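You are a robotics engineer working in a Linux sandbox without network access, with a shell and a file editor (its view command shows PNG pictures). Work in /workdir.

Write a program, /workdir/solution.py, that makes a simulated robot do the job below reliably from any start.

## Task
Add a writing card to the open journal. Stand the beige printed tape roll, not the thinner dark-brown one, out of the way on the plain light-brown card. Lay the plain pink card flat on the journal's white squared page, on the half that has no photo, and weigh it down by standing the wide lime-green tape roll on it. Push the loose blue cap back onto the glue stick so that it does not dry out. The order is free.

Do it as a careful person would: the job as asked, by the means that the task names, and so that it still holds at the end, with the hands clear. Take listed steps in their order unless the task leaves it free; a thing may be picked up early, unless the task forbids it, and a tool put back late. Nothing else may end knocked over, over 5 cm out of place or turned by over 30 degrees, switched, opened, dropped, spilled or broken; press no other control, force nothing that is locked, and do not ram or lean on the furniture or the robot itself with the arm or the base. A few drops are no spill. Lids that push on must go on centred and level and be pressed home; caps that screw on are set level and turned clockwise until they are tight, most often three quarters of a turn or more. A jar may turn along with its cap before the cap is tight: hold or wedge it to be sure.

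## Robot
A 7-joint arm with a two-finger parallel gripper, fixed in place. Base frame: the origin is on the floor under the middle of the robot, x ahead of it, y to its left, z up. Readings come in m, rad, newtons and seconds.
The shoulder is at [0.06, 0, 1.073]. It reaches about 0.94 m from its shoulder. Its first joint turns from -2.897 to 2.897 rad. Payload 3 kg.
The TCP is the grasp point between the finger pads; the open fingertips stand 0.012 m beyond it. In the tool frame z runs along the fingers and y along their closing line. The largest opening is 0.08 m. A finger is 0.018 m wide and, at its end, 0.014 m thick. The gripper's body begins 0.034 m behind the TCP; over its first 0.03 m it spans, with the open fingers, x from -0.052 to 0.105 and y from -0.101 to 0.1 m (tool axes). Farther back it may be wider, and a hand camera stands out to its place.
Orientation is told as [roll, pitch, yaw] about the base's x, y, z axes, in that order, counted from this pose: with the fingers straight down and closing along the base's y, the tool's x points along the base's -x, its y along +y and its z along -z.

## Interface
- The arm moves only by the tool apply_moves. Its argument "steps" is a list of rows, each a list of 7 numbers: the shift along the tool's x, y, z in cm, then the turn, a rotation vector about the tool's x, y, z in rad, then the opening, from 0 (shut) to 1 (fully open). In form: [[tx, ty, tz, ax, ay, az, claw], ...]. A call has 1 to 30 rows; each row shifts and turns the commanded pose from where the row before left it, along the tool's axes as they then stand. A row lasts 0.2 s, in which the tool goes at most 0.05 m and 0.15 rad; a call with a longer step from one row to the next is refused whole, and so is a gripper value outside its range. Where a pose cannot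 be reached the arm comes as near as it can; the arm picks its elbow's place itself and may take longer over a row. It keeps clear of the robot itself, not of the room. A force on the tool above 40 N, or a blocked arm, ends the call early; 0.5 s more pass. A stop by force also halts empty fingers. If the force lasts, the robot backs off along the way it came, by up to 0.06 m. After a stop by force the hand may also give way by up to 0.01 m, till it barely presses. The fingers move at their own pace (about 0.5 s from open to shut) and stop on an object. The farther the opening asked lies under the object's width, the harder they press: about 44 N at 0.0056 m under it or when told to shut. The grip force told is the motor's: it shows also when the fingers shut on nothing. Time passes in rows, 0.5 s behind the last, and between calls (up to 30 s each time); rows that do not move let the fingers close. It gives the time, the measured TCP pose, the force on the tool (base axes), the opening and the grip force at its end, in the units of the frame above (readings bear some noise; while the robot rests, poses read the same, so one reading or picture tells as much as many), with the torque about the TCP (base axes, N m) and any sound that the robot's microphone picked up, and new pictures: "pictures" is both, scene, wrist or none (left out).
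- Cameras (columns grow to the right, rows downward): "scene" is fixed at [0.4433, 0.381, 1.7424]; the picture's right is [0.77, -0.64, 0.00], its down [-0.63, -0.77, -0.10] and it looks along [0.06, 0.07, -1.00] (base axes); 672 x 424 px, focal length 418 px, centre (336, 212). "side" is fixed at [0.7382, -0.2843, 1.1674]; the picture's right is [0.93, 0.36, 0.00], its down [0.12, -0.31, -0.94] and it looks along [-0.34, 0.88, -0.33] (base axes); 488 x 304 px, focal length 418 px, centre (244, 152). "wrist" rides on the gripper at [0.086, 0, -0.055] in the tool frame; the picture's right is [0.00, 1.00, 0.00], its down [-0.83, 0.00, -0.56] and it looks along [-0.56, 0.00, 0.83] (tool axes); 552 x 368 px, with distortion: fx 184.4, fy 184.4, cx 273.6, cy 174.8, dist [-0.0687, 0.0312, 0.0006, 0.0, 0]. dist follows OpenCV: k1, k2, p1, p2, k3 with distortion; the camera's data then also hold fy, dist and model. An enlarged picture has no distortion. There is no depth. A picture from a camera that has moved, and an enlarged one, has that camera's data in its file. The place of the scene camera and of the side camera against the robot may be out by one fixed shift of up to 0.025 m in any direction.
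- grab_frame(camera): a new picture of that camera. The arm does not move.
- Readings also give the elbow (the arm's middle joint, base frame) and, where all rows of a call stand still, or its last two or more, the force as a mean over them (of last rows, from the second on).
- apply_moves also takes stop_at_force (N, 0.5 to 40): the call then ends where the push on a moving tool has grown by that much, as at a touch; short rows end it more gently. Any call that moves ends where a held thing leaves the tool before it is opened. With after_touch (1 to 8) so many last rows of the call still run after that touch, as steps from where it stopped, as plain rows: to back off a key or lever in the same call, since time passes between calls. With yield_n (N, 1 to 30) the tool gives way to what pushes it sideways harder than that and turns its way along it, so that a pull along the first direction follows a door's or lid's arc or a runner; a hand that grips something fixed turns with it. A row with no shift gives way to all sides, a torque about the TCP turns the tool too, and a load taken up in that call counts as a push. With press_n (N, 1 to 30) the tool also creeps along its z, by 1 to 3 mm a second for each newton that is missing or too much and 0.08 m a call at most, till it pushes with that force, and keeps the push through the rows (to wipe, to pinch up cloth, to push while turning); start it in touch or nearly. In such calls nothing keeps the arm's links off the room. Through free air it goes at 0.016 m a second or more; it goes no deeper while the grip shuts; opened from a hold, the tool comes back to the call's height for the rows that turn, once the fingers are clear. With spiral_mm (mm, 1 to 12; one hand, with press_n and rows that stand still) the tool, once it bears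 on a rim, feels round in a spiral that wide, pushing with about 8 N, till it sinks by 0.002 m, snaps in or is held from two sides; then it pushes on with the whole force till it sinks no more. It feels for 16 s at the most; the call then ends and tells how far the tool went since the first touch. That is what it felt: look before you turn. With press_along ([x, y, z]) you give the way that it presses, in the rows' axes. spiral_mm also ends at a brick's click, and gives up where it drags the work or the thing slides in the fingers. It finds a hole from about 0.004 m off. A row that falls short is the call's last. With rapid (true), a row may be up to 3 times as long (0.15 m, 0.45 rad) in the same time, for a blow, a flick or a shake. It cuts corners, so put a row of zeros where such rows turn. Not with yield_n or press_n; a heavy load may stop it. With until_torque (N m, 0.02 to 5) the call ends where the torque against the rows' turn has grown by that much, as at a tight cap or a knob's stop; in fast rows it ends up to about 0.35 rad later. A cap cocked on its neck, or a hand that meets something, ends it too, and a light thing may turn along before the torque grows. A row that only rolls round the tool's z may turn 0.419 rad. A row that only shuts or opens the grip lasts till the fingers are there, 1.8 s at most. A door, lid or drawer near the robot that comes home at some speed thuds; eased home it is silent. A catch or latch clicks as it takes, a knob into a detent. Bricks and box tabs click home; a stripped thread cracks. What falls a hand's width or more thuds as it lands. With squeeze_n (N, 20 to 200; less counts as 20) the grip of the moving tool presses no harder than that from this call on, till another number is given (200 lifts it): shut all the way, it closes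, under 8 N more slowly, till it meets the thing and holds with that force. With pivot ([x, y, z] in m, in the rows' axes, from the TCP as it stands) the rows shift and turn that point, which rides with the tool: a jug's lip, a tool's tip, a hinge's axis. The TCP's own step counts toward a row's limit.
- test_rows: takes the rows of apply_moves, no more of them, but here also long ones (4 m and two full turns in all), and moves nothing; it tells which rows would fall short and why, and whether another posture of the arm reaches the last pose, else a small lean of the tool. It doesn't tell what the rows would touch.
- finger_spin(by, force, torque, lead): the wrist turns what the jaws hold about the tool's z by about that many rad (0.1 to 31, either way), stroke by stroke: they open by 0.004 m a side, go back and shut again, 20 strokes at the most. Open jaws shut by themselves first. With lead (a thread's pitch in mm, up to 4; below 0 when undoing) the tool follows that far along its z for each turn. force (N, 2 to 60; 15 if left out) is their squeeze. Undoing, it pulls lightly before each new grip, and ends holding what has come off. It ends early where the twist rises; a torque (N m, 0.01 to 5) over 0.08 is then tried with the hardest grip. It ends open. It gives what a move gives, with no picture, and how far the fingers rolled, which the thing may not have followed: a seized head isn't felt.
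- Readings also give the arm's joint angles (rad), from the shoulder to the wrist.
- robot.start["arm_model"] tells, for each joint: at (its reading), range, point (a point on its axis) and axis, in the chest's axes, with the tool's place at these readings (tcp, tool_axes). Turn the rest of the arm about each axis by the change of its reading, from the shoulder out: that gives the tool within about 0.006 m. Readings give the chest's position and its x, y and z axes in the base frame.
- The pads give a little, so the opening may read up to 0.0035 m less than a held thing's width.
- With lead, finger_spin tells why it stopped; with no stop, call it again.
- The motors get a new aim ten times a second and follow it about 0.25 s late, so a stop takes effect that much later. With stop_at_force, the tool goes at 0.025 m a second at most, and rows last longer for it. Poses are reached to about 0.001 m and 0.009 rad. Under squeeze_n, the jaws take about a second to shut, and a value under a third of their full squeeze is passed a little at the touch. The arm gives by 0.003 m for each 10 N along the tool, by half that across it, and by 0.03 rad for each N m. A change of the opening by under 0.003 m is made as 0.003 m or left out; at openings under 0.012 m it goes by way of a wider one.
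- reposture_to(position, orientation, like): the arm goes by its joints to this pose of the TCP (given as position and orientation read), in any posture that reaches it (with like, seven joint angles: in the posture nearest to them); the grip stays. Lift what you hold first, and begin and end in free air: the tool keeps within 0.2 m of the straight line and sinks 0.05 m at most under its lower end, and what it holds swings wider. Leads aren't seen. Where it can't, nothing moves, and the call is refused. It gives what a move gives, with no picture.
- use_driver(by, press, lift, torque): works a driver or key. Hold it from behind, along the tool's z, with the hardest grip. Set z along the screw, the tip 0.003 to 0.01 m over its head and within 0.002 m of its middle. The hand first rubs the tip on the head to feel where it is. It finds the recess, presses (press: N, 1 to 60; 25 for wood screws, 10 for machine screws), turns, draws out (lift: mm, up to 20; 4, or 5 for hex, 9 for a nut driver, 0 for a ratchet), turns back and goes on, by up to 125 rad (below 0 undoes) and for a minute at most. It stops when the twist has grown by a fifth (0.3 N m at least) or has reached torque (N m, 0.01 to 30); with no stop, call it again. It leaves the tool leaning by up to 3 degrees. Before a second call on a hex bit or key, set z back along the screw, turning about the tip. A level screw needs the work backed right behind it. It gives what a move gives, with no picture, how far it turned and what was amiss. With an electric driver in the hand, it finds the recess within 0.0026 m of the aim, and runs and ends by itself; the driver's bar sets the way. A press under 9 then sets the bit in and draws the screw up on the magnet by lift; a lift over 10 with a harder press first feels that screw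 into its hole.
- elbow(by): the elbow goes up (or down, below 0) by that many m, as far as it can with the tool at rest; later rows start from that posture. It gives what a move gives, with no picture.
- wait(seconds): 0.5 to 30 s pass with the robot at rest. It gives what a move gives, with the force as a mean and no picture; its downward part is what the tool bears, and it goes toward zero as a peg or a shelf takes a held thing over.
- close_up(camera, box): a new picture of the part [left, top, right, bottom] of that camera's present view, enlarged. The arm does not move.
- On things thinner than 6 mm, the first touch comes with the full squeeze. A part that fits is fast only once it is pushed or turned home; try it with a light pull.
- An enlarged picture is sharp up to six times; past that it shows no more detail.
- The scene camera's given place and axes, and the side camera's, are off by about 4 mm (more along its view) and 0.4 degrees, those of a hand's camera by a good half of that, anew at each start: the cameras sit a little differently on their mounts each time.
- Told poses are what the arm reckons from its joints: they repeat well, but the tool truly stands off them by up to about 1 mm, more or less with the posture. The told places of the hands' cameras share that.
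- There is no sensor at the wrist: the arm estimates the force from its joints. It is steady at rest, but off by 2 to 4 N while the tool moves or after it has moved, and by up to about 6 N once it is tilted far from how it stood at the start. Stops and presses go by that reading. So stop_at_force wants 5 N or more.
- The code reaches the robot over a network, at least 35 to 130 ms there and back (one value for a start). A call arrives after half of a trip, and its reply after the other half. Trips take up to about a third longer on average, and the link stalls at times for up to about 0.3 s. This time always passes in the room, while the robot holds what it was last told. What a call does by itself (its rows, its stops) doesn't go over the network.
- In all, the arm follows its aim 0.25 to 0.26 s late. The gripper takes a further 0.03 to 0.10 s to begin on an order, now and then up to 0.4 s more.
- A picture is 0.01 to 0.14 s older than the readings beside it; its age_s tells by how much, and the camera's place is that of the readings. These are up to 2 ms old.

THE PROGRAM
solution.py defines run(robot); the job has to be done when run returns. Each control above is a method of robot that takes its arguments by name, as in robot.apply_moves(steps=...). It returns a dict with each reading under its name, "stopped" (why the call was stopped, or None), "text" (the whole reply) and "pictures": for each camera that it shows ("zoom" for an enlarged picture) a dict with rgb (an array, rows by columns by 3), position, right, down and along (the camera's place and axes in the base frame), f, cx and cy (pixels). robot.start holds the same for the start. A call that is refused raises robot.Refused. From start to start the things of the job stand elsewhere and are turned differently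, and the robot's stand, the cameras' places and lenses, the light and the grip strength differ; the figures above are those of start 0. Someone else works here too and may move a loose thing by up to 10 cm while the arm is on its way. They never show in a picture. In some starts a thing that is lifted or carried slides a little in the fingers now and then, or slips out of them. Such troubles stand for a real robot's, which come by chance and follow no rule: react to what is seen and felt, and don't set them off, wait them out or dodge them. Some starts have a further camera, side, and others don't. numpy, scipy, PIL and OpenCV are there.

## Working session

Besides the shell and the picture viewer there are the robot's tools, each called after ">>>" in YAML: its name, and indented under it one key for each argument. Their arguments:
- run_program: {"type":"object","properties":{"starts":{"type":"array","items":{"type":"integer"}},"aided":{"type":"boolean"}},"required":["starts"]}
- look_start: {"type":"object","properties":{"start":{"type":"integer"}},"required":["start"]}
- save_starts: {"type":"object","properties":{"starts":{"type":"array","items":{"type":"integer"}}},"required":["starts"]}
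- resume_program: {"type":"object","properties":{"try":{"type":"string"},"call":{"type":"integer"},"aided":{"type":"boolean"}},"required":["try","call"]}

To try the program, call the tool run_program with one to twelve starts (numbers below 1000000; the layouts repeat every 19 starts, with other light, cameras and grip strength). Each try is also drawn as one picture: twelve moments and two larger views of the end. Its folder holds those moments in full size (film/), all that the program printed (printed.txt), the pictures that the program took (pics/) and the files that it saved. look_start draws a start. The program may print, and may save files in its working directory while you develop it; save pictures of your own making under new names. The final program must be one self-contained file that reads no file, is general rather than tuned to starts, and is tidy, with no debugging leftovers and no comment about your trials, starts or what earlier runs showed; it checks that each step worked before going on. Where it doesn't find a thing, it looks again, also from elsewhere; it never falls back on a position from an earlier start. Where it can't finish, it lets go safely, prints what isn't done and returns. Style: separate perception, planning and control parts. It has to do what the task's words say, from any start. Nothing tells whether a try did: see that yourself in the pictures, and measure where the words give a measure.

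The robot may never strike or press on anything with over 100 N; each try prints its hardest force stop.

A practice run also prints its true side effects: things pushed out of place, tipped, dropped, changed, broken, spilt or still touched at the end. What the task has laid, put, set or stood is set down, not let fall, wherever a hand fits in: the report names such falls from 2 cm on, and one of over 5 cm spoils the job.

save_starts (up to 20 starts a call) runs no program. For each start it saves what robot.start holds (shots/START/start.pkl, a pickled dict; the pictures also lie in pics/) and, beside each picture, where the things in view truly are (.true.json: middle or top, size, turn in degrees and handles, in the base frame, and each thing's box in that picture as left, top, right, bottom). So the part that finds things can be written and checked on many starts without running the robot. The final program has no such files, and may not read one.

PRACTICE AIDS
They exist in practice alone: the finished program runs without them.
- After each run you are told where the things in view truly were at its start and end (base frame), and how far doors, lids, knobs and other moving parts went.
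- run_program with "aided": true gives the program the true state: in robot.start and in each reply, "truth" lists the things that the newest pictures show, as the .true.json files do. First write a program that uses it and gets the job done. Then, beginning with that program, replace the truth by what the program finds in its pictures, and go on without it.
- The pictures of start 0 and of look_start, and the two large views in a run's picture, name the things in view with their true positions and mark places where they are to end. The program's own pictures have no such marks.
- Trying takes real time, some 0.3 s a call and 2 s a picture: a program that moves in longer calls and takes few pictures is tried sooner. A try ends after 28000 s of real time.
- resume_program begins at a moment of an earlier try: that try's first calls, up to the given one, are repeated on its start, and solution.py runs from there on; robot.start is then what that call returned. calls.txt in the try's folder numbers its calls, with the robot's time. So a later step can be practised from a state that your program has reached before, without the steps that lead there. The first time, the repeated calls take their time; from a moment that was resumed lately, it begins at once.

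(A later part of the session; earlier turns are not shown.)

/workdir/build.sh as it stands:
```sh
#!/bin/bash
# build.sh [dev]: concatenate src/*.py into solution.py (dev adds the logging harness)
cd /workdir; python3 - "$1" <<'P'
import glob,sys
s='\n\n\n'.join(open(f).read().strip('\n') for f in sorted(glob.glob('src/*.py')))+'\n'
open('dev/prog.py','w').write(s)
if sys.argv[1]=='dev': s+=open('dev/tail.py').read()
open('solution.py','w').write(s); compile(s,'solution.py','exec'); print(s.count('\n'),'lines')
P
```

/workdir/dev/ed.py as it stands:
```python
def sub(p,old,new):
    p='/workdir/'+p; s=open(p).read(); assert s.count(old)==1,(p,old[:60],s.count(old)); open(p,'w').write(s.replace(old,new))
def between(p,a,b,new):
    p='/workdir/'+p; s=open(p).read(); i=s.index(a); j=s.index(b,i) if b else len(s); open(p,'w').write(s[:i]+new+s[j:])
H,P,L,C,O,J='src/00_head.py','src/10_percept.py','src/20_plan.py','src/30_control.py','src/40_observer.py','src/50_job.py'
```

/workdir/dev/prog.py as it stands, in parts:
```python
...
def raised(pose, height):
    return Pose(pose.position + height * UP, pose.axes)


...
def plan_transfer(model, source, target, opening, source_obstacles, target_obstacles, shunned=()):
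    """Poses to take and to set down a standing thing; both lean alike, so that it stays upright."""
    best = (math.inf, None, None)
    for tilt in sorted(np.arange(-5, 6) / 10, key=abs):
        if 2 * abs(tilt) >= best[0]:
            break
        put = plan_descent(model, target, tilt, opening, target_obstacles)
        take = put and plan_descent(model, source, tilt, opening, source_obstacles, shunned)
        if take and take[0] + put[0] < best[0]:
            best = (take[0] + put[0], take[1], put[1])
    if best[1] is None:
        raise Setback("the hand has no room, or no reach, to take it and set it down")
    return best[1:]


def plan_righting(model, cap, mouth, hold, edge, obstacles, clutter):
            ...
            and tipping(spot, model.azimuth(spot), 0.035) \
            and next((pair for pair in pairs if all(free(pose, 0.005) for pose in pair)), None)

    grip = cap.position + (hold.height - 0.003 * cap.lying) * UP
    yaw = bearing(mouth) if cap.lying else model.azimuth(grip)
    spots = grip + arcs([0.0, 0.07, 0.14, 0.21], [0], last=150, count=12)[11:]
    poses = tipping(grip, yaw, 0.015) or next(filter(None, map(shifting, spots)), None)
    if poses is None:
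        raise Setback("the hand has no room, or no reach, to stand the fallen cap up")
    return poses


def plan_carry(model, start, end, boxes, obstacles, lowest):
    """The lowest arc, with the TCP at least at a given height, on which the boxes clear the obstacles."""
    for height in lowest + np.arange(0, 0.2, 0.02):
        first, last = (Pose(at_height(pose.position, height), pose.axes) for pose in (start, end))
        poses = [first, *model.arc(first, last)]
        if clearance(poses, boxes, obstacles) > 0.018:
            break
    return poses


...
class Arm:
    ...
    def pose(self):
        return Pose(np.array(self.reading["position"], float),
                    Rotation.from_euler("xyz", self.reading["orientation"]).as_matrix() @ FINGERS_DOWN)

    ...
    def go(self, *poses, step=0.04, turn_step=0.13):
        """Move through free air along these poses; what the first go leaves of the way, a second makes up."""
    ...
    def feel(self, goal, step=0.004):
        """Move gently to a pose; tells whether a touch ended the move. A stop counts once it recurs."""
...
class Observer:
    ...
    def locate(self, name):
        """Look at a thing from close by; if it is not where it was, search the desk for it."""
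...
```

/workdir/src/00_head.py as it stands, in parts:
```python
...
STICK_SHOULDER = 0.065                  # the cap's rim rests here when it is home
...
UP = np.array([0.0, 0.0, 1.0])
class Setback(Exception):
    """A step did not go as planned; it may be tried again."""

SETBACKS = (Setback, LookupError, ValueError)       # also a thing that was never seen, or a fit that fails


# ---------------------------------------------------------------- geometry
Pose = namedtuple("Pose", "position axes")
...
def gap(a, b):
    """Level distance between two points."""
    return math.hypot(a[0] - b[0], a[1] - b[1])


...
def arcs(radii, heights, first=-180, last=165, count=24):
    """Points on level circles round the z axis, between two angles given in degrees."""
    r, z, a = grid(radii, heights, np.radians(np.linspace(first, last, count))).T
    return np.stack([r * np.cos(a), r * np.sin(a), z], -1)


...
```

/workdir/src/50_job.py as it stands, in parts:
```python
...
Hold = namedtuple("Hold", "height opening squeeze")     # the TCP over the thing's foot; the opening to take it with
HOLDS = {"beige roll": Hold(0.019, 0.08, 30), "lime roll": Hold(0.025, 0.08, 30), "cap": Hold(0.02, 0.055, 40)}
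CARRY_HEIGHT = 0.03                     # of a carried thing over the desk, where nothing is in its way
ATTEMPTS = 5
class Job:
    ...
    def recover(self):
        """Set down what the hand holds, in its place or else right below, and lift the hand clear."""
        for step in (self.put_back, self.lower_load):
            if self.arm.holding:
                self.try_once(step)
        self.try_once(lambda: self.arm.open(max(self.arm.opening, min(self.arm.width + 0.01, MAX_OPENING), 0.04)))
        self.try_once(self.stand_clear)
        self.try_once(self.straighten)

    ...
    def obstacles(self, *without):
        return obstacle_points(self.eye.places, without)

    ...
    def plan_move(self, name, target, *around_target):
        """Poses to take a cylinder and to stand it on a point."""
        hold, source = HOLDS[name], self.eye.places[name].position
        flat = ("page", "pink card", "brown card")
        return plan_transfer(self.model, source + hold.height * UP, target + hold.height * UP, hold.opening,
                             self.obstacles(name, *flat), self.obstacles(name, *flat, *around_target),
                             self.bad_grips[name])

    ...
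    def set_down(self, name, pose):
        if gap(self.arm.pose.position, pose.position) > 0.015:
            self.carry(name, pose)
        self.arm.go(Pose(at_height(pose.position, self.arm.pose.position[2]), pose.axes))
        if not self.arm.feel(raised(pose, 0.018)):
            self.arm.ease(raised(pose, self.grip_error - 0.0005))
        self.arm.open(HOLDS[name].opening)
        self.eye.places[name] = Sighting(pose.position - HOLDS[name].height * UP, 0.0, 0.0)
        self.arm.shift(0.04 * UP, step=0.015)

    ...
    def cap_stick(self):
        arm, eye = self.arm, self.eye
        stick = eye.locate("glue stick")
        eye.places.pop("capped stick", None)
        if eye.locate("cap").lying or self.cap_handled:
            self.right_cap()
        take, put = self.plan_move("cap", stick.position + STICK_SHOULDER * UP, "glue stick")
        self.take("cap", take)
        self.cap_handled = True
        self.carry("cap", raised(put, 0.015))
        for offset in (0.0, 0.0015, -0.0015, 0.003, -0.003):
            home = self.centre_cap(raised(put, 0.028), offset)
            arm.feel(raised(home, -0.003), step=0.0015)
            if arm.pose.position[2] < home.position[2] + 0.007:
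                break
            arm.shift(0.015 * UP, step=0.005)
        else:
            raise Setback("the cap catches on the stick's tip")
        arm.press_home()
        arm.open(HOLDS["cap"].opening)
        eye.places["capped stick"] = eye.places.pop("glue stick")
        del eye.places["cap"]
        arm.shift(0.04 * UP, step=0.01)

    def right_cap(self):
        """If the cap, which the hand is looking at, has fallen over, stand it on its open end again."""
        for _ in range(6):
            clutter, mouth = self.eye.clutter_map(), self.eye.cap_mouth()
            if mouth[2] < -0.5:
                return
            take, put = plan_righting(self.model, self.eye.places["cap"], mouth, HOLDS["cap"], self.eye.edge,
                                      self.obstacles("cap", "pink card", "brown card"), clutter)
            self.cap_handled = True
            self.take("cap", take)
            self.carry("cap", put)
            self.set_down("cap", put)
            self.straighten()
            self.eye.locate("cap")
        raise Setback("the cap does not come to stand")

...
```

>>> run_program:
  starts: [210,212,216,218,223,224,225,226]
  aided: true

```text
start 210: the program ran to its end; ended at 397 s after 317 calls; force stops 0; side effects: none; picture: runs/033_start210/film.png
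truly, at the start (base frame, m): vintage label tape roll middle [0.451, 0.713, 0.767], turned -31.0 degrees; kraft journalling card middle [0.327, 0.509, 0.75], turned -103.0 degrees; pink journalling card middle [0.363, 0.333, 0.75], turned -77.0 degrees; squared page lower half top [0.471, 0.699, 0.754], turned 2.0 degrees; wide lime tape roll middle [0.209, 0.731, 0.766], turned 157.0 degrees; glue stick middle [0.757, 0.387, 0.79], turned 154.0 degrees; pen cap middle [0.16, 0.549, 0.756], turned 2.0 degrees; black journal pen middle [0.106, 0.547, 0.755], turned 2.0 degrees
truly, at the end (base frame, m): vintage label tape roll middle [0.328, 0.51, 0.763], turned -173.0 degrees; kraft journalling card middle [0.328, 0.509, 0.75], turned -103.0 degrees; pink journalling card middle [0.47, 0.7, 0.755], turned 0.0 degrees; squared page lower half top [0.471, 0.699, 0.754], turned 2.0 degrees; wide lime tape roll middle [0.471, 0.697, 0.771], turned 138.0 degrees; glue stick middle [0.757, 0.387, 0.79], turned 154.0 degrees; bead page marker middle [0.521, 0.642, 0.755], turned to 0.4 degrees (shut -100.0, open 100.0); bead page marker middle [0.537, 0.643, 0.755], turned to 0.4 degrees (shut -100.0, open 100.0); squared page middle [0.471, 0.755, 0.754], turned to 180.0 degrees (shut 0.0, open 180.0); journal front cover middle [0.47, 0.755, 0.752], turned to 180.0 degrees (shut 0.0, open 180.0); bedroom photo middle [0.467, 0.801, 0.755], turned 0.0 degrees; checked page middle [0.568, 0.758, 0.757], turned to -0.0 degrees (shut 0.0, open 180.0); tea-stained page middle [0.57, 0.758, 0.756], turned to -0.0 degrees (shut 0.0, open 180.0); blue page middle [0.572, 0.759, 0.755], turned to -0.0 degrees (shut 0.0, open 180.0); journal middle [0.574, 0.759, 0.752],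 turned 2.0 degrees; lake photo middle [0.569, 0.8, 0.757], turned -1.0 degrees
truly, parts that move: bead page marker turns from -100 (shut) to 100 (open) degrees: 0.4 at the start, 0.4 to 0.4 on the way, 0.4 at the end; bead page marker turns from -100 (shut) to 100 (open) degrees: 0.4 at the start, 0.4 to 0.4 on the way, 0.4 at the end; squared page turns from 0 (shut) to 180 (open) degrees: 180 at the start, 180 to 180.1 on the way, 180 at the end; journal front cover turns from 0 (shut) to 180 (open) degrees: 180 at the start, 180 to 180 on the way, 180 at the end; checked page turns from 0 (shut) to 180 (open) degrees: -0 at the start, -0 to -0 on the way, -0 at the end; tea-stained page turns from 0 (shut) to 180 (open) degrees: -0 at the start, -0 to -0 on the way, -0 at the end; blue page turns from 0 (shut) to 180 (open) degrees: -0 at the start, -0 to -0 on the way, -0 at the end; wallet flap turns from 179 (shut) to 0 (open) degrees: -0 at the start, -0 to -0 on the way, -0 at the end
Not done: push the cap onto the glue stick
card [-0.9  0.7] -1 lime [-0.8 -0.7] beige [ 1.1 -0.5] | #167 it slipped out of the fingers; #182 the hand has no room, or no reach, to take it; #190 the hand has no room, or no reach, to take it; #198 the hand has no room, or no reach, to take it; #206 the hand has no room, or no reach, to take it; #223 the hand has no room, or no reach, to take it;

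start 212: the program ran to its end; ended at 334 s after 217 calls; force stops 0; side effects: none; picture: runs/033_start212/film.png
truly, at the start (base frame, m): vintage label tape roll middle [0.631, 0.505, 0.767], turned -54.0 degrees; kraft journalling card middle [0.302, 0.394, 0.75], turned 59.0 degrees; pink journalling card middle [0.405, 0.268, 0.75], turned 140.0 degrees; squared page lower half top [0.65, 0.48, 0.754], turned -43.0 degrees; wide lime tape roll middle [0.487, 0.687, 0.766], turned 112.0 degrees; glue stick middle [0.774, -0.097, 0.79], turned 30.0 degrees; glue cap middle [0.636, 0.198, 0.764], turned -45.0 degrees; pen cap middle [0.324, 0.594, 0.756], turned -43.0 degrees
truly, at the end (base frame, m): vintage label tape roll middle [0.303, 0.394, 0.763], turned -38.0 degrees; kraft journalling card middle [0.302, 0.394, 0.75], turned 59.0 degrees; pink journalling card middle [0.649, 0.482, 0.755], turned 135.0 degrees; squared page lower half top [0.65, 0.48, 0.754], turned -43.0 degrees; wide lime tape roll middle [0.649, 0.481, 0.771], turned 93.0 degrees; glue stick middle [0.774, -0.097, 0.79], turned 30.0 degrees; glue cap middle [0.774, -0.097, 0.829], turned -71.0 degrees; double-sided tape roll middle [0.832, 0.142, 0.754], turned -138.0 degrees; botanical book page middle [0.874, 0.199, 0.75], its own corners [[0.785, 0.163, 0.75], [0.893, 0.104, 0.75], [0.963, 0.235, 0.75], [0.855, 0.293, 0.75]], 100% lying open; playground photo middle [0.862, 0.215, 0.751], its own corners [[0.799, 0.19, 0.751], [0.862, 0.147, 0.751], [0.925, 0.239, 0.751], [0.862, 0.283, 0.751]], 100% lying open; poem page middle [0.949, 0.162, 0.751], its own corners [[0.833, 0.204, 0.751], [0.884, 0.057, 0.75], [1.062, 0.122, 0.763], [1.013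, 0.267, 0.75]], 100% lying open; small kraft tape roll middle [0.802, 0.274, 0.756], turned -123.0 degrees; navy tape roll middle [0.89, 0.263, 0.757], turned -29.0 degrees; charcoal tape roll middle [0.936, 0.241, 0.761], turned 18.0 degrees; peach paper sheet middle [0.948, 0.231, 0.75], its own corners [[0.844, 0.196, 0.75], [0.959, 0.121, 0.75], [1.053, 0.267, 0.75], [0.938, 0.341, 0.75]], 100% lying open; scalloped note card middle [0.946, 0.26, 0.751], its own corners [[0.908, 0.262, 0.751], [0.964, 0.226, 0.751], [0.985, 0.259, 0.75], [0.929, 0.295, 0.751]], 100% lying open
truly, parts that move: squared page turns from 0 (shut) to 180 (open) degrees: 180 at the start, 180 to 180 on the way, 180 at the end; journal front cover turns from 0 (shut) to 180 (open) degrees: 180 at the start, 180 to 180 on the way, 180 at the end; checked page turns from 0 (shut) to 180 (open) degrees: -0 at the start, -0 to -0 on the way, -0 at the end; tea-stained page turns from 0 (shut) to 180 (open) degrees: -0 at the start, -0 to -0 on the way, -0 at the end; blue page turns from 0 (shut) to 180 (open) degrees: -0 at the start, -0 to -0 on the way, -0 at the end; wallet flap turns from 179 (shut) to 0 (open) degrees: -0 at the start, -0 to -0 on the way, -0 at the end; bead page marker turns from -100 (shut) to 100 (open) degrees: 0.4 at the start, 0.4 to 0.4 on the way, 0.4 at the end; bead page marker turns from -100 (shut) to 100 (open) degrees: 0.4 at the start, 0.4 to 0.4 on the way, 0.4 at the end
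All done.
card [0.4 1.4] -1 lime [-0.  -0.1] beige [ 0.4 -0.8] |

start 216: the program ran to its end; ended at 325 s after 231 calls; force stops 0; side effects: none; picture: runs/033_start216/film.png
truly, at the start (base frame, m): vintage label tape roll middle [0.667, -0.455, 0.767], turned -166.0 degrees; kraft journalling card middle [0.362, -0.337, 0.75], turned -72.0 degrees; pink journalling card middle [0.342, -0.545, 0.75], turned -39.0 degrees; squared page lower half top [0.649, -0.471, 0.754], turned -88.0 degrees; wide lime tape roll middle [0.681, -0.209, 0.766], turned 67.0 degrees; glue stick middle [0.243, -0.613, 0.79], turned -158.0 degrees
truly, at the end (base frame, m): vintage label tape roll middle [0.363, -0.337, 0.763], turned -178.0 degrees; kraft journalling card middle [0.362, -0.337, 0.75], turned -72.0 degrees; pink journalling card middle [0.65, -0.469, 0.755], turned -90.0 degrees; squared page lower half top [0.649, -0.471, 0.754], turned -88.0 degrees; wide lime tape roll middle [0.649, -0.468, 0.771], turned 47.0 degrees; glue stick middle [0.243, -0.612, 0.79], turned -157.0 degrees; glue cap middle [0.243, -0.612, 0.829], turned -93.0 degrees; bead page marker middle [0.593, -0.538, 0.755], turned to 0.4 degrees (shut -100.0, open 100.0); bead page marker middle [0.592, -0.521, 0.755], turned to 0.4 degrees (shut -100.0, open 100.0); double-sided tape roll middle [0.538, -0.838, 0.754], turned 177.0 degrees; small kraft tape roll middle [0.61, -0.723, 0.756], turned -168.0 degrees
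truly, parts that move: bead page marker turns from -100 (shut) to 100 (open) degrees: 0.4 at the start, 0.4 to 0.4 on the way, 0.4 at the end; checked page turns from 0 (shut) to 180 (open) degrees: -0 at the start, -0 to -0 on the way, -0 at the end; tea-stained page turns from 0 (shut) to 180 (open) degrees: -0 at the start, -0 to -0 on the way, -0 at the end; blue page turns from 0 (shut) to 180 (open) degrees: -0 at the start, -0 to -0 on the way, -0 at the end; squared page turns from 0 (shut) to 180 (open) degrees: 180 at the start, 180 to 180 on the way, 180 at the end; journal front cover turns from 0 (shut) to 180 (open) degrees: 180 at the start, 180 to 180 on the way, 180 at the end; bead page marker turns from -100 (shut) to 100 (open) degrees: 0.4 at the start, 0.4 to 0.4 on the way, 0.4 at the end; bead page marker turns from -100 (shut) to 100 (open) degrees: 0.4 at the start, 0.4 to 0.4 on the way, 0.4 at the end
All done.
card [0.3 1.9] -2 lime [0.3 0.1] beige [ 1.3 -0.4] | #167 it slipped out of the fingers; #186 it slipped out of the fingers;

start 218: the program ran to its end; ended at 348 s after 210 calls; force stops 0; side effects: none; picture: runs/033_start218/film.png
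truly, at the start (base frame, m): vintage label tape roll middle [0.597, 0.552, 0.767], turned 152.0 degrees; kraft journalling card middle [0.228, 0.458, 0.75], turned -107.0 degrees; pink journalling card middle [0.327, 0.315, 0.75], turned 86.0 degrees; squared page lower half top [0.58, 0.551, 0.754], turned -43.0 degrees; wide lime tape roll middle [0.417, 0.758, 0.766], turned 112.0 degrees; glue stick middle [0.637, -0.063, 0.79], turned -111.0 degrees; glue cap middle [0.566, 0.269, 0.764], turned -45.0 degrees; small kraft tape roll middle [0.731, 0.345, 0.756], turned -123.0 degrees; double-sided tape roll middle [0.761, 0.212, 0.754], turned -138.0 degrees
truly, at the end (base frame, m): vintage label tape roll middle [0.229, 0.456, 0.763], turned 176.0 degrees; kraft journalling card middle [0.228, 0.458, 0.75], turned -107.0 degrees; pink journalling card middle [0.579, 0.553, 0.755], turned 135.0 degrees; squared page lower half top [0.58, 0.551, 0.754], turned -43.0 degrees; wide lime tape roll middle [0.581, 0.554, 0.771], turned -164.0 degrees; glue stick middle [0.636, -0.062, 0.79], turned -111.0 degrees; glue cap middle [0.636, -0.062, 0.829], turned -79.0 degrees; double-sided tape roll middle [0.761, 0.212, 0.754], turned -138.0 degrees; botanical book page middle [0.803, 0.269, 0.75], its own corners [[0.714, 0.233, 0.75], [0.822, 0.175, 0.75], [0.893, 0.305, 0.75], [0.785, 0.364, 0.75]], 100% lying open; playground photo middle [0.791, 0.286, 0.751], its own corners [[0.728, 0.261, 0.751], [0.791, 0.218, 0.751], [0.854, 0.31, 0.751], [0.791, 0.353, 0.751]], 100% lying open; poem page middle [0.878, 0.233, 0.751], its own corners [[0.762, 0.275, 0.751], [0.814, 0.128, 0.75], [0.991, 0.192, 0.763], [0.942, 0.338, 0.75]], 100% lying open; small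 kraft tape roll middle [0.731, 0.345, 0.756], turned -123.0 degrees
truly, parts that move: squared page turns from 0 (shut) to 180 (open) degrees: 180 at the start, 180 to 180 on the way, 180 at the end; journal front cover turns from 0 (shut) to 180 (open) degrees: 180 at the start, 180 to 180 on the way, 180 at the end; checked page turns from 0 (shut) to 180 (open) degrees: -0 at the start, -0 to -0 on the way, -0 at the end; tea-stained page turns from 0 (shut) to 180 (open) degrees: -0 at the start, -0 to -0 on the way, -0 at the end; blue page turns from 0 (shut) to 180 (open) degrees: -0 at the start, -0 to -0 on the way, -0 at the end; bead page marker turns from -100 (shut) to 100 (open) degrees: 0.4 at the start, 0.4 to 0.4 on the way, 0.4 at the end; bead page marker turns from -100 (shut) to 100 (open) degrees: 0.4 at the start, 0.4 to 0.4 on the way, 0.4 at the end; wallet flap turns from 179 (shut) to 0 (open) degrees: -0 at the start, -0 to -0 on the way, -0 at the end
All done.
card [0.9 2.4] -2 lime [ 2.2 -0.6] beige [-0.4 -1.5] |

start 223: the program ran to its end; ended at 320 s after 227 calls; force stops 0; side effects: none; picture: runs/033_start223/film.png
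truly, at the start (base frame, m): vintage label tape roll middle [0.65, -0.347, 0.767], turned 35.0 degrees; kraft journalling card middle [0.45, -0.229, 0.75], turned -52.0 degrees; pink journalling card middle [0.307, -0.284, 0.75], turned 82.0 degrees; squared page lower half top [0.649, -0.371, 0.754], turned -88.0 degrees; wide lime tape roll middle [0.681, -0.109, 0.766], turned 67.0 degrees; glue stick middle [0.244, -0.561, 0.79], turned 52.0 degrees; pen cap middle [0.499, -0.06, 0.756], turned -88.0 degrees; black journal pen middle [0.497, -0.006, 0.755], turned -88.0 degrees; meadow sticker photo middle [0.566, 0.023, 0.751], turned -90.0 degrees; floral washi strip middle [0.642, 0.02, 0.751], turned -89.0 degrees; sticker liner board middle [0.63, 0.065, 0.751], turned -90.0 degrees; beach sticker photo middle [0.566, 0.107, 0.751], turned -90.0 degrees; star washi strip middle [0.678, 0.02, 0.751], turned -91.0 degrees; vintage washi strip middle [0.642, 0.11, 0.751], turned -88.0 degrees; word sticker middle [0.724, 0.01, 0.751], turned -90.0 degrees; navy washi strip middle [0.678, 0.11, 0.751], turned -90.0 degrees
truly, at the end (base frame, m): vintage label tape roll middle [0.45, -0.228, 0.763], turned 124.0 degrees; kraft journalling card middle [0.45, -0.229, 0.75], turned -52.0 degrees; pink journalling card middle [0.65, -0.368, 0.755], turned 91.0 degrees; squared page lower half top [0.649, -0.371, 0.754], turned -88.0 degrees; wide lime tape roll middle [0.649, -0.368, 0.771], turned 45.0 degrees; glue stick middle [0.244, -0.56, 0.79], turned 52.0 degrees; glue cap middle [0.244, -0.56, 0.829], turned -105.0 degrees; bead page marker middle [0.593, -0.437, 0.755], turned to 0.4 degrees (shut -100.0, open 100.0); bead page marker middle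 [0.592, -0.421, 0.755], turned to 0.4 degrees (shut -100.0, open 100.0); double-sided tape roll middle [0.538, -0.738, 0.754], turned 177.0 degrees; small kraft tape roll middle [0.61, -0.623, 0.756], turned -168.0 degrees
truly, parts that move: bead page marker turns from -100 (shut) to 100 (open) degrees: 0.4 at the start, 0.4 to 0.4 on the way, 0.4 at the end; bead page marker turns from -100 (shut) to 100 (open) degrees: 0.4 at the start, 0.4 to 0.4 on the way, 0.4 at the end; squared page turns from 0 (shut) to 180 (open) degrees: 180 at the start, 180 to 180 on the way, 180 at the end; journal front cover turns from 0 (shut) to 180 (open) degrees: 180 at the start, 180 to 180 on the way, 180 at the end; checked page turns from 0 (shut) to 180 (open) degrees: -0 at the start, -0 to -0 on the way, -0 at the end; tea-stained page turns from 0 (shut) to 180 (open) degrees: -0 at the start, -0 to -0 on the way, -0 at the end; blue page turns from 0 (shut) to 180 (open) degrees: -0 at the start, -0 to -0 on the way, -0 at the end; wallet flap turns from 179 (shut) to 0 (open) degrees: -0 at the start, -0 to -0 on the way, -0 at the end
All done.
card [0.5 2.1] -1 lime [-0.4  0. ] beige [-0.6  0.3] | #81 the beige roll has moved;

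start 224: the program ran to its end; ended at 327 s after 205 calls; force stops 0; side effects: none; picture: runs/033_start224/film.png
truly, at the start (base frame, m): vintage label tape roll middle [0.347, 0.706, 0.767], turned 72.0 degrees; kraft journalling card middle [0.216, 0.392, 0.75], turned 165.0 degrees; pink journalling card middle [0.338, 0.32, 0.75], turned 124.0 degrees; squared page lower half top [0.371, 0.699, 0.754], turned 2.0 degrees; wide lime tape roll middle [0.109, 0.731, 0.766], turned 157.0 degrees; glue stick middle [0.508, 0.406, 0.79], turned -173.0 degrees; black journal pen middle [0.006, 0.547, 0.755], turned 2.0 degrees; pen cap middle [0.06, 0.549, 0.756], turned 2.0 degrees; meadow sticker photo middle [-0.023, 0.616, 0.751], turned 0.0 degrees; beach sticker photo middle [-0.107, 0.616, 0.751], turned 0.0 degrees; sticker liner board middle [-0.065, 0.68, 0.751], turned 0.0 degrees; floral washi strip middle [-0.02, 0.692, 0.751], turned 1.0 degrees; vintage washi strip middle [-0.11, 0.692, 0.751], turned 2.0 degrees; star washi strip middle [-0.02, 0.728, 0.751], turned -1.0 degrees; navy washi strip middle [-0.11, 0.728, 0.751], turned 0.0 degrees; cream journalling card middle [-0.215, 0.69, 0.75], turned 4.0 degrees
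truly, at the end (base frame, m): vintage label tape roll middle [0.217, 0.392, 0.763], turned 72.0 degrees; kraft journalling card middle [0.216, 0.392, 0.75], turned 165.0 degrees; pink journalling card middle [0.368, 0.7, 0.755], turned -180.0 degrees; squared page lower half top [0.371, 0.699, 0.754], turned 2.0 degrees; wide lime tape roll middle [0.37, 0.699, 0.771], turned 137.0 degrees; glue stick middle [0.509, 0.406, 0.79], turned -173.0 degrees; glue cap middle [0.509, 0.406, 0.829], turned -174.0 degrees; bead page marker middle [0.437, 0.643, 0.755], turned to 0.4 degrees (shut -100.0, open 100.0); bead page marker middle [0.421, 0.642, 0.755], turned to 0.4 degrees (shut -100.0, open 100.0); small kraft tape roll middle [0.623, 0.66, 0.756], turned -78.0 degrees; double-sided tape roll middle [0.738, 0.588, 0.754], turned -93.0 degrees; playground photo middle [0.708, 0.661, 0.751], its own corners [[0.68, 0.599, 0.751], [0.756, 0.613, 0.751], [0.735, 0.723, 0.751], [0.66, 0.709, 0.751]], 100% lying open; black tape roll middle [0.617, 0.719, 0.756], turned -125.0 degrees; botanical book page middle [0.728, 0.658, 0.75], its own corners [[0.69, 0.57, 0.75], [0.808, 0.605, 0.75], [0.766, 0.747, 0.75], [0.648, 0.712, 0.75]], 100% lying open; checked page middle [0.468, 0.758, 0.757], turned to -0.0 degrees (shut 0.0, open 180.0); tea-stained page middle [0.47, 0.758, 0.756], turned to -0.0 degrees (shut 0.0, open 180.0)
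truly, parts that move: bead page marker turns from -100 (shut) to 100 (open) degrees: 0.4 at the start, 0.4 to 0.4 on the way, 0.4 at the end; bead page marker turns from -100 (shut) to 100 (open) degrees: 0.4 at the start, 0.4 to 0.4 on the way, 0.4 at the end; squared page turns from 0 (shut) to 180 (open) degrees: 180 at the start, 180 to 180 on the way, 180 at the end; journal front cover turns from 0 (shut) to 180 (open) degrees: 180 at the start, 180 to 180 on the way, 180 at the end; checked page turns from 0 (shut) to 180 (open) degrees: -0 at the start, -0 to -0 on the way, -0 at the end; tea-stained page turns from 0 (shut) to 180 (open) degrees: -0 at the start, -0 to -0 on the way, -0 at the end; blue page turns from 0 (shut) to 180 (open) degrees: -0 at the start, -0 to -0 on the way, -0 at the end; wallet flap turns from 179 (shut) to 0 (open) degrees: -0 at the start, -0 to -0 on the way, -0 at the end
All done.
card [1.1 2.3] -2 lime [-1.1 -1.4] beige [-0.1 -0.4] |

start 225: the program ran to its end; ended at 273 s after 184 calls; force stops 0; side effects: none; picture: runs/033_start225/film.png
truly, at the start (base frame, m): vintage label tape roll middle [0.427, 0.702, 0.767], turned -28.0 degrees; kraft journalling card middle [0.247, 0.372, 0.75], turned 46.0 degrees; pink journalling card middle [0.36, 0.333, 0.75], turned -172.0 degrees; squared page lower half top [0.421, 0.699, 0.754], turned 2.0 degrees; wide lime tape roll middle [0.159, 0.731, 0.766], turned 157.0 degrees; glue stick middle [0.708, 0.338, 0.79], turned -61.0 degrees; pen cap middle [0.11, 0.549, 0.756], turned 2.0 degrees
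truly, at the end (base frame, m): vintage label tape roll middle [0.247, 0.372, 0.763], turned -27.0 degrees; kraft journalling card middle [0.247, 0.372, 0.75], turned 46.0 degrees; pink journalling card middle [0.419, 0.7, 0.755], turned -180.0 degrees; squared page lower half top [0.421, 0.699, 0.754], turned 2.0 degrees; wide lime tape roll middle [0.421, 0.7, 0.771], turned 137.0 degrees; glue stick middle [0.708, 0.338, 0.79], turned -61.0 degrees; glue cap middle [0.708, 0.338, 0.829], turned -16.0 degrees; double-sided tape roll middle [0.788, 0.588, 0.754], turned -93.0 degrees; small kraft tape roll middle [0.673, 0.66, 0.756], turned -78.0 degrees; playground photo middle [0.758, 0.661, 0.751], its own corners [[0.73, 0.599, 0.751], [0.806, 0.613, 0.751], [0.785, 0.723, 0.751], [0.71, 0.709, 0.751]], 100% lying open; botanical book page middle [0.778, 0.658, 0.75], its own corners [[0.74, 0.57, 0.75], [0.858, 0.605, 0.75], [0.816, 0.747, 0.75], [0.698, 0.712, 0.75]], 100% lying open; bead page marker middle [0.487, 0.643, 0.755], turned to 0.4 degrees (shut -100.0, open 100.0); bead page marker middle [0.471, 0.642, 0.755], turned to 0.4 degrees (shut -100.0, open 100.0); black tape roll middle [0.667, 0.719, 0.756], turned -125.0 degrees; navy tape roll middle [0.744, 0.715, 0.757], turned 16.0 degrees; poem page middle [0.856, 0.685, 0.751], its own corners [[0.745, 0.633, 0.751], [0.885, 0.566, 0.75], [0.965, 0.737, 0.763], [0.828, 0.805, 0.75]], 100% lying open
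truly, parts that move: bead page marker turns from -100 (shut) to 100 (open) degrees: 0.4 at the start, 0.4 to 0.4 on the way, 0.4 at the end; bead page marker turns from -100 (shut) to 100 (open) degrees: 0.4 at the start, 0.4 to 0.4 on the way, 0.4 at the end; squared page turns from 0 (shut) to 180 (open) degrees: 180 at the start, 180 to 180 on the way, 180 at the end; journal front cover turns from 0 (shut) to 180 (open) degrees: 180 at the start, 180 to 180 on the way, 180 at the end; checked page turns from 0 (shut) to 180 (open) degrees: -0 at the start, -0 to -0 on the way, -0 at the end; tea-stained page turns from 0 (shut) to 180 (open) degrees: -0 at the start, -0 to -0 on the way, -0 at the end; blue page turns from 0 (shut) to 180 (open) degrees: -0 at the start, -0 to -0 on the way, -0 at the end; wallet flap turns from 179 (shut) to 0 (open) degrees: -0 at the start, -0 to -0 on the way, -0 at the end
All done.
card [0.4 1.9] -2 lime [ 0.5 -1.7] beige [0.1 0.2] |

start 226: the program ran to its end; ended at 313 s after 202 calls; force stops 0; side effects: none; picture: runs/033_start226/film.png
truly, at the start (base frame, m): vintage label tape roll middle [0.64, -0.478, 0.767], turned -143.0 degrees; kraft journalling card middle [0.35, -0.303, 0.75], turned 45.0 degrees; pink journalling card middle [0.262, -0.461, 0.75], turned -179.0 degrees; squared page lower half top [0.649, -0.471, 0.754], turned -88.0 degrees; wide lime tape roll middle [0.681, -0.209, 0.766], turned 67.0 degrees; glue stick middle [0.254, -0.764, 0.79], turned -97.0 degrees
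truly, at the end (base frame, m): vintage label tape roll middle [0.349, -0.303, 0.763], turned -150.0 degrees; kraft journalling card middle [0.35, -0.303, 0.75], turned 45.0 degrees; pink journalling card middle [0.65, -0.469, 0.755], turned -90.0 degrees; squared page lower half top [0.649, -0.471, 0.754], turned -88.0 degrees; wide lime tape roll middle [0.649, -0.471, 0.771], turned 47.0 degrees; glue stick middle [0.254, -0.766, 0.79], turned -96.0 degrees; glue cap middle [0.254, -0.766, 0.829], turned -104.0 degrees; double-sided tape roll middle [0.538, -0.838, 0.754], turned 177.0 degrees; small kraft tape roll middle [0.61, -0.723, 0.756], turned -168.0 degrees; playground photo middle [0.611, -0.808, 0.751], its own corners [[0.549, -0.78, 0.751], [0.563, -0.856, 0.751], [0.673, -0.835, 0.751], [0.659, -0.76, 0.751]], 100% lying open; botanical book page middle [0.608, -0.828, 0.75], its own corners [[0.52, -0.79, 0.75], [0.555, -0.908, 0.75], [0.697, -0.866, 0.75], [0.662, -0.748, 0.75]], 100% lying open; bead page marker middle [0.592, -0.521, 0.755], turned to 0.4 degrees (shut -100.0, open 100.0)
truly, parts that move: bead page marker turns from -100 (shut) to 100 (open) degrees: 0.4 at the start, 0.4 to 0.4 on the way, 0.4 at the end; squared page turns from 0 (shut) to 180 (open) degrees: 180 at the start, 180 to 180 on the way, 180 at the end; journal front cover turns from 0 (shut) to 180 (open) degrees: 180 at the start, 180 to 180 on the way, 180 at the end; checked page turns from 0 (shut) to 180 (open) degrees: -0 at the start, -0 to -0 on the way, -0 at the end; tea-stained page turns from 0 (shut) to 180 (open) degrees: -0 at the start, -0 to -0 on the way, -0 at the end; blue page turns from 0 (shut) to 180 (open) degrees: -0 at the start, -0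 to -0 on the way, -0 at the end; bead page marker turns from -100 (shut) to 100 (open) degrees: 0.4 at the start, 0.4 to 0.4 on the way, 0.4 at the end; bead page marker turns from -100 (shut) to 100 (open) degrees: 0.4 at the start, 0.4 to 0.4 on the way, 0.4 at the end
All done.
card [-0.2  1.7] -2 lime [-0.4 -1.7] beige [-1.5  0.1] |
```

```bash
cd /workdir && grep -n -A45 '^cap_stick' runs/033_start210/log.txt | cut -c1-190 | head -75; echo; grep -n -A14 -B8 'slipped' runs/033_start216/log.txt | grep -v SEE | cut -c1-170 | head -60
```

```text
211:cap_stick
212-locate glue stick
213-  #155 apply 12  t 250.1 [0.7233, 0.3673, 0.901] F [0.0, -2.2, -2.6] w 0.0797 q-0.5,0.4 
214-  #156 SEE glue stick [0.7585 0.386  0.7508] -152.3 score 0.91  err [ 1.5 -1. ]
215-locate cap
216-  #157 apply 4  t 251.6 [0.6508, 0.4803, 0.9008] F [0.6, -2.6, -2.7] w 0.0797 q-0.5,0.4 
217-  #158 SEE cap [0.6605 0.4906 0.7508] -140.1 score 0.76  err [0.5 0.6]
218-plan_move cap glue stick
219-  -> [array([ 0.78,  0.69,  0.77,  0.  , -0.  , -0.1 ]), array([ 0.8 ,  0.5 ,  0.84,  0.  , -0.  , -0.1 ])]
220-take cap
221-  #159 apply 1  t 253.2 [0.6599, 0.491, 0.8739] F [0.6, -2.2, -2.0] w 0.0547 q-0.4,0.4 
222-  #160 apply 2  t 254.2 [0.6615, 0.4903, 0.8136] F [2.1, -3.5, -3.2] w 0.0547 q-0.4,0.5 
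223-  #161 SEE cap [0.6612 0.4905 0.7508] -140.1 score 0.76  err [1.2 0.5]
224-  #162 apply 11 {'stop_at_force': 6} t 257.2 [0.6604, 0.4907, 0.771] F [1.0, -2.2, -0.5] w 0.0547 q-0.4,0.5 
225-  #163 SEE cap [0.6608 0.4903 0.7508] -140.1 score 0.76  err [0.8 0.3]
226-  #164 apply 1 {'stop_at_force': 6} t 258.1 [0.6613, 0.4898, 0.7709] F [1.2, -1.8, -0.2] w 0.0547 q-0.4,0.5 
227-  #165 apply 3 {'squeeze_n': 40} t 259.5 [0.6612, 0.49, 0.7704] F [1.5, -1.7, -0.5] w 0.0266 q-0.4,0.5 
228-carry cap
229-   TRUE glue cap [0.66, 0.49, 0.884] 0.0 0
230-  #166 apply 9  t 261.9 [0.6606, 0.4908, 0.8904] F [0.9, -1.4, -2.8] w 0.0266 q-0.5,0.5 
231-   TRUE glue cap [0.735, 0.413, 0.764] -25.0 0
232-  #167 apply 5  t 263.5 [0.758, 0.3865, 0.8911] F [-0.4, -2.2, -3.6] w 0.0 q-0.5,0.5 stopped in row 5: the held thing left the tool; the commanded pose is now the measured one
233-PRINT Setback: it slipped out of the fingers
234-recover
235-  #168 apply 2  t 264.9 [0.7582, 0.3861, 0.8911] F [-0.3, -2.4, -3.6] w 0.04 q-0.5,0.5 
236-  #169 apply 1  t 265.7 [0.7581, 0.3861, 0.9039] F [-0.1, -2.0, -3.8] w 0.04 q-0.5,0.5 
237:cap_stick
238-locate glue stick
239-  #170 apply 2  t 266.7 [0.7232, 0.3676, 0.9015] F [0.5, -1.3, -0.6] w 0.04 q-0.5,0.4 
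240-  #171 SEE glue stick [0.7595 0.3874 0.7508] -151.3 score 0.95  err [2.5 0.4]
241-locate cap
242-  #172 apply 4  t 268.2 [0.6508, 0.4805, 0.9007] F [1.5, -1.7, -0.2] w 0.04 q-0.4,0.4 
243-  #173 SEE cap None r 0.035 []
244-  #174 SEE cap None r 0.13 0.39
245-  #176 apply 9  t 271.0 [0.404, 0.5849, 0.9508] F [0.6, -1.3, -1.4] w 0.04 q-0.4,0.3 
246-  #179 apply 12  t 274.3 [0.7195, 0.4035, 0.899] F [1.4, -2.9, -2.4] w 0.04 q-0.4,0.4 
247-  #180 SEE cap [0.7361 0.4104 0.7508] -149.4 score 0.72  err [ 1.1 -2.6]
248-  #182 SEE cap [0.7368 0.4127 0.7508] -149.4 score 0.72  err [ 1.8 -0.3]
249-plan_move cap glue stick
250-PRINT Setback: the hand has no room, or no reach, to take it and set it down
251-recover
252-  #183 apply 2  t 278.5 [0.7191, 0.4029, 0.8988] F [1.0, -3.0, -2.1] w 0.0499 q-0.5,0.4 
253-  #184 apply 1  t 279.3 [0.7193, 0.4037, 0.9037] F [0.8, -2.6, -1.9] w 0.0499 q-0.5,0.4 
254:cap_stick
255-locate glue stick
256-  #185 apply 2  t 280.3 [0.7245, 0.368, 0.9004] F [0.2, -0.3, -1.3] w 0.0499 q-0.5,0.4 
257-  #186 SEE glue stick [0.7587 0.3863 0.7508] -149.5 score 0.93  err [ 1.7 -0.7]
258-locate cap
259-  #187 apply 2  t 281.4 [0.7242, 0.4025, 0.9007] F [1.0, -2.6, -2.7] w 0.0499 q-0.5,0.4 
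260-  #188 SEE cap [0.7367 0.4136 0.7508] -147.4 score 0.73  err [1.7 0.6]
261-  #190 SEE cap [0.7368 0.4132 0.7508] -147.4 score 0.73  err [1.8 0.2]
262-plan_move cap glue stick
263-PRINT Setback: the hand has no room, or no reach, to take it and set it down
264-recover
265-  #191 apply 2  t 285.3 [0.724, 0.4027, 0.901] F [1.2, -2.3, -2.3] w 0.0598 q-0.5,0.4 
266-  #192 apply 1  t 286.3 [0.7251, 0.4026, 0.9035] F [0.4, -2.9, -3.0] w 0.0598 q-0.5,0.4 
267:cap_stick
268-locate glue stick
269-  #193 apply 2  t 287.3 [0.7229, 0.3682, 0.9015] F [-0.2, -1.9, -1.6] w 0.0598 q-0.5,0.4 
270-  #194 SEE glue stick [0.759  0.3873 0.7508] -151.8 score 0.94  err [2.  0.3]
271-locate cap
272-  #195 apply 2  t 288.4 [0.7252, 0.4049, 0.9008] F [0.6, -3.2, -0.7] w 0.0598 q-0.5,0.4 
273-  #196 SEE cap [0.7367 0.4136 0.7508] -148.0 score 0.73  err [1.7 0.6]
274-  #198 SEE cap [0.7366 0.4129 0.7508] -148.0 score 0.73  err [ 1.6 -0.1]
275-plan_move cap glue stick
276-PRINT Setback: the hand has no room, or no reach, to take it and set it down
277-recover
278-  #199 apply 2  t 292.3 [0.7249, 0.4052, 0.9003] F [0.6, -3.0, -1.2] w 0.0698 q-0.5,0.4 
279-  #200 apply 1  t 293.1 [0.7251, 0.4052, 0.9038] F [1.4, -2.6, -1.2] w 0.0698 q-0.5,0.4 
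280:cap_stick
281-locate glue stick
282-  #201 apply 2  t 294.1 [0.7238, 0.3687, 0.9007] F [0.8, -2.6, -1.4] w 0.0698 q-0.5,0.4 
283-  #202 SEE glue stick [0.7588 0.3872 0.7508] -151.2 score 0.93  err [1.8 0.2]
284-locate cap
285-  #203 apply 2  t 295.2 [0.7246, 0.4057, 0.9011] F [2.3, -2.5, -2.0] w 0.0698 q-0.4,0.4 

233-  #164 apply 1 {'stop_at_force': 6} t 251.7 [0.4387, -0.6593, 0.7703] F [0.5, -0.6, 1.2] w 0.056 q-0.4,0.5 
234-  #165 apply 3 {'squeeze_n': 40} t 253.0 [0.4389, -0.6591, 0.7702] F [0.6, -0.4, 1.2] w 0.026 q-0.4,0.5 
235-carry cap
236-   TRUE glue cap [0.44, -0.66, 0.864] -90.0 0
237-  #166 apply 7  t 255.0 [0.4391, -0.6589, 0.8702] F [0.9, -0.7, 0.0] w 0.026 q-0.4,0.4 
238-   TRUE glue cap [0.402, -0.657, 0.764] -71.0 0
239-  #167 apply 7  t 256.3 [0.3472, -0.6459, 0.8703] F [0.7, 0.2, 0.2] w 0.0 q-0.5,0.4 stopped in row 4: the held thing left the tool; the commanded pose is now the meas
240:PRINT Setback: it slipped out of the fingers
241-recover
242-  #168 apply 2  t 257.5 [0.3474, -0.6459, 0.8703] F [0.6, 0.3, 0.2] w 0.04 q-0.5,0.4 
243-  #169 apply 2  t 258.4 [0.3479, -0.6456, 0.9027] F [0.2, -0.4, 0.3] w 0.04 q-0.5,0.4 
244-cap_stick
245-locate glue stick
246-  #170 apply 5  t 260.1 [0.2299, -0.5744, 0.8997] F [-0.3, -1.4, 0.1] w 0.04 q-0.6,0.4 
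248-locate cap
249-  #172 apply 7  t 262.2 [0.4322, -0.6466, 0.9008] F [0.6, 0.9, -0.2] w 0.04 q-0.4,0.4 
251-  #174 apply 2  t 264.4 [0.3955, -0.6435, 0.8994] F [1.7, -0.4, 1.3] w 0.04 q-0.5,0.4 
254-plan_move cap glue stick
--
262-  #183 apply 1 {'stop_at_force': 6} t 271.6 [0.401, -0.6549, 0.77] F [1.8, -0.9, -0.1] w 0.0552 q-0.4,0.4 
263-  #184 apply 3 {'squeeze_n': 40} t 273.2 [0.4015, -0.6547, 0.7699] F [1.2, -0.3, -0.4] w 0.0256 q-0.4,0.4 
264-carry cap
265-   TRUE glue cap [0.402, -0.657, 0.856] -75.0 0
266-  #185 apply 7  t 275.2 [0.4009, -0.6547, 0.8695] F [0.7, 0.2, -0.6] w 0.0256 q-0.5,0.4 
267-   TRUE glue cap [0.402, -0.657, 0.764] -84.0 0
268-  #186 apply 5  t 275.9 [0.3816, -0.6513, 0.8702] F [0.4, 0.2, 0.3] w 0.0 q-0.5,0.4 stopped in row 1: the held thing left the tool; the commanded pose is now the meas
269:PRINT Setback: it slipped out of the fingers
270-recover
271-  #187 apply 2  t 277.2 [0.3816, -0.6514, 0.8702] F [0.0, -0.3, 0.2] w 0.04 q-0.5,0.4 
272-  #188 apply 2  t 278.2 [0.3822, -0.6509, 0.9035] F [0.4, 0.6, 0.0] w 0.04 q-0.5,0.4 
273-cap_stick
274-locate glue stick
275-  #189 apply 6  t 280.0 [0.2307, -0.5736, 0.8995] F [1.8, -0.2, 0.4] w 0.04 q-0.6,0.4 
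277-locate cap
278-  #191 apply 6  t 281.9 [0.3955, -0.6447, 0.8994] F [0.3, -0.1, -0.9] w 0.04 q-0.5,0.4 
281-plan_move cap glue stick
282-  -> [array([ 0.74, -1.09,  0.77,  0.  ,  0.  , -0.  ]), array([ 0.64, -1.28,  0.84,  0.  ,  0.  , -0.  ])]
283-take cap
```

```bash
cd /workdir && PYTHONPATH=dev python3 - <<'E'
from ed import *
sub(H,'''

SETBACKS = ''','''

class NoRoom(Setback):
    """The hand cannot get at a thing."""


SETBACKS = ''')
sub(L,'''raise Setback("the hand has no room, or no reach, to take it and set it down")''','''raise NoRoom("the hand has no room, or no reach, to take it and set it down")''')
sub(L,'''raise Setback("the hand has no room, or no reach, to stand the fallen cap up")''','''raise NoRoom("the hand has no room, or no reach, to stand the fallen cap up")''')
sub(L,'''def plan_carry(''','''def spot_aside(point, edge, obstacles):
    """The spot, a small step from a point, that is farthest from the obstacles and the desk's edge."""
    spots = point + arcs([0.043], [0])
    room = np.linalg.norm((spots[:, None] - obstacles)[..., :2], axis=-1).min(1)
    return spots[np.minimum(room, 2 * (spots - edge.point) @ edge.inward).argmax()]


def plan_carry(''')
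sub(J,'''HOLDS = {"beige roll": Hold(0.019, 0.08, 30), "lime roll": Hold(0.025, 0.08, 30), "cap": Hold(0.02, 0.055, 40)}''',
'''HOLDS = {"beige roll": Hold(0.019, 0.08, 30), "lime roll": Hold(0.025, 0.08, 30),
         "cap": Hold(0.02, 0.055, 40), "glue stick": Hold(0.055, 0.055, 25)}''')
sub(J,'''        if not self.arm.feel(raised(pose, 0.018)):
            self.arm.ease''','''        if self.arm.pose.position[2] < pose.position[2] + 0.018 or not self.arm.feel(raised(pose, 0.018)):
            self.arm.ease''')
sub(J,'''        if eye.locate("cap").lying or self.cap_handled:
            self.right_cap()
        take, put = self.plan_move("cap", stick.position + STICK_SHOULDER * UP, "glue stick")
''','''        try:
            if eye.locate("cap").lying or self.cap_handled:
                self.right_cap()
            take, put = self.plan_move("cap", stick.position + STICK_SHOULDER * UP, "glue stick")
        except NoRoom:
            if gap(eye.places["cap"].position, stick.position) < 0.13:
                self.move_stick_aside()
            raise
''')
sub(J,'''    def right_cap(self):''','''    def move_stick_aside(self):
        """Make room for the hand at the cap. The stick is barely lifted, so that it cannot fall far."""
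        spot = spot_aside(self.eye.locate("glue stick").position, self.eye.edge, self.obstacles("glue stick"))
        take, put = self.plan_move("glue stick", spot)
        put = Pose(put.position, take.axes)
        self.take("glue stick", take)
        self.put_back = None
        self.arm.go(raised(self.arm.pose, 0.003), raised(put, 0.003), step=0.004)
        self.set_down("glue stick", put)

    def right_cap(self):''')
sub(J,'''        for step in (self.put_back, self.lower_load):
            if self.arm.holding:''','''        for step in (self.put_back, self.lower_load):
            if step and self.arm.holding:''')
E
./build.sh dev
```

```text
1776 lines
```

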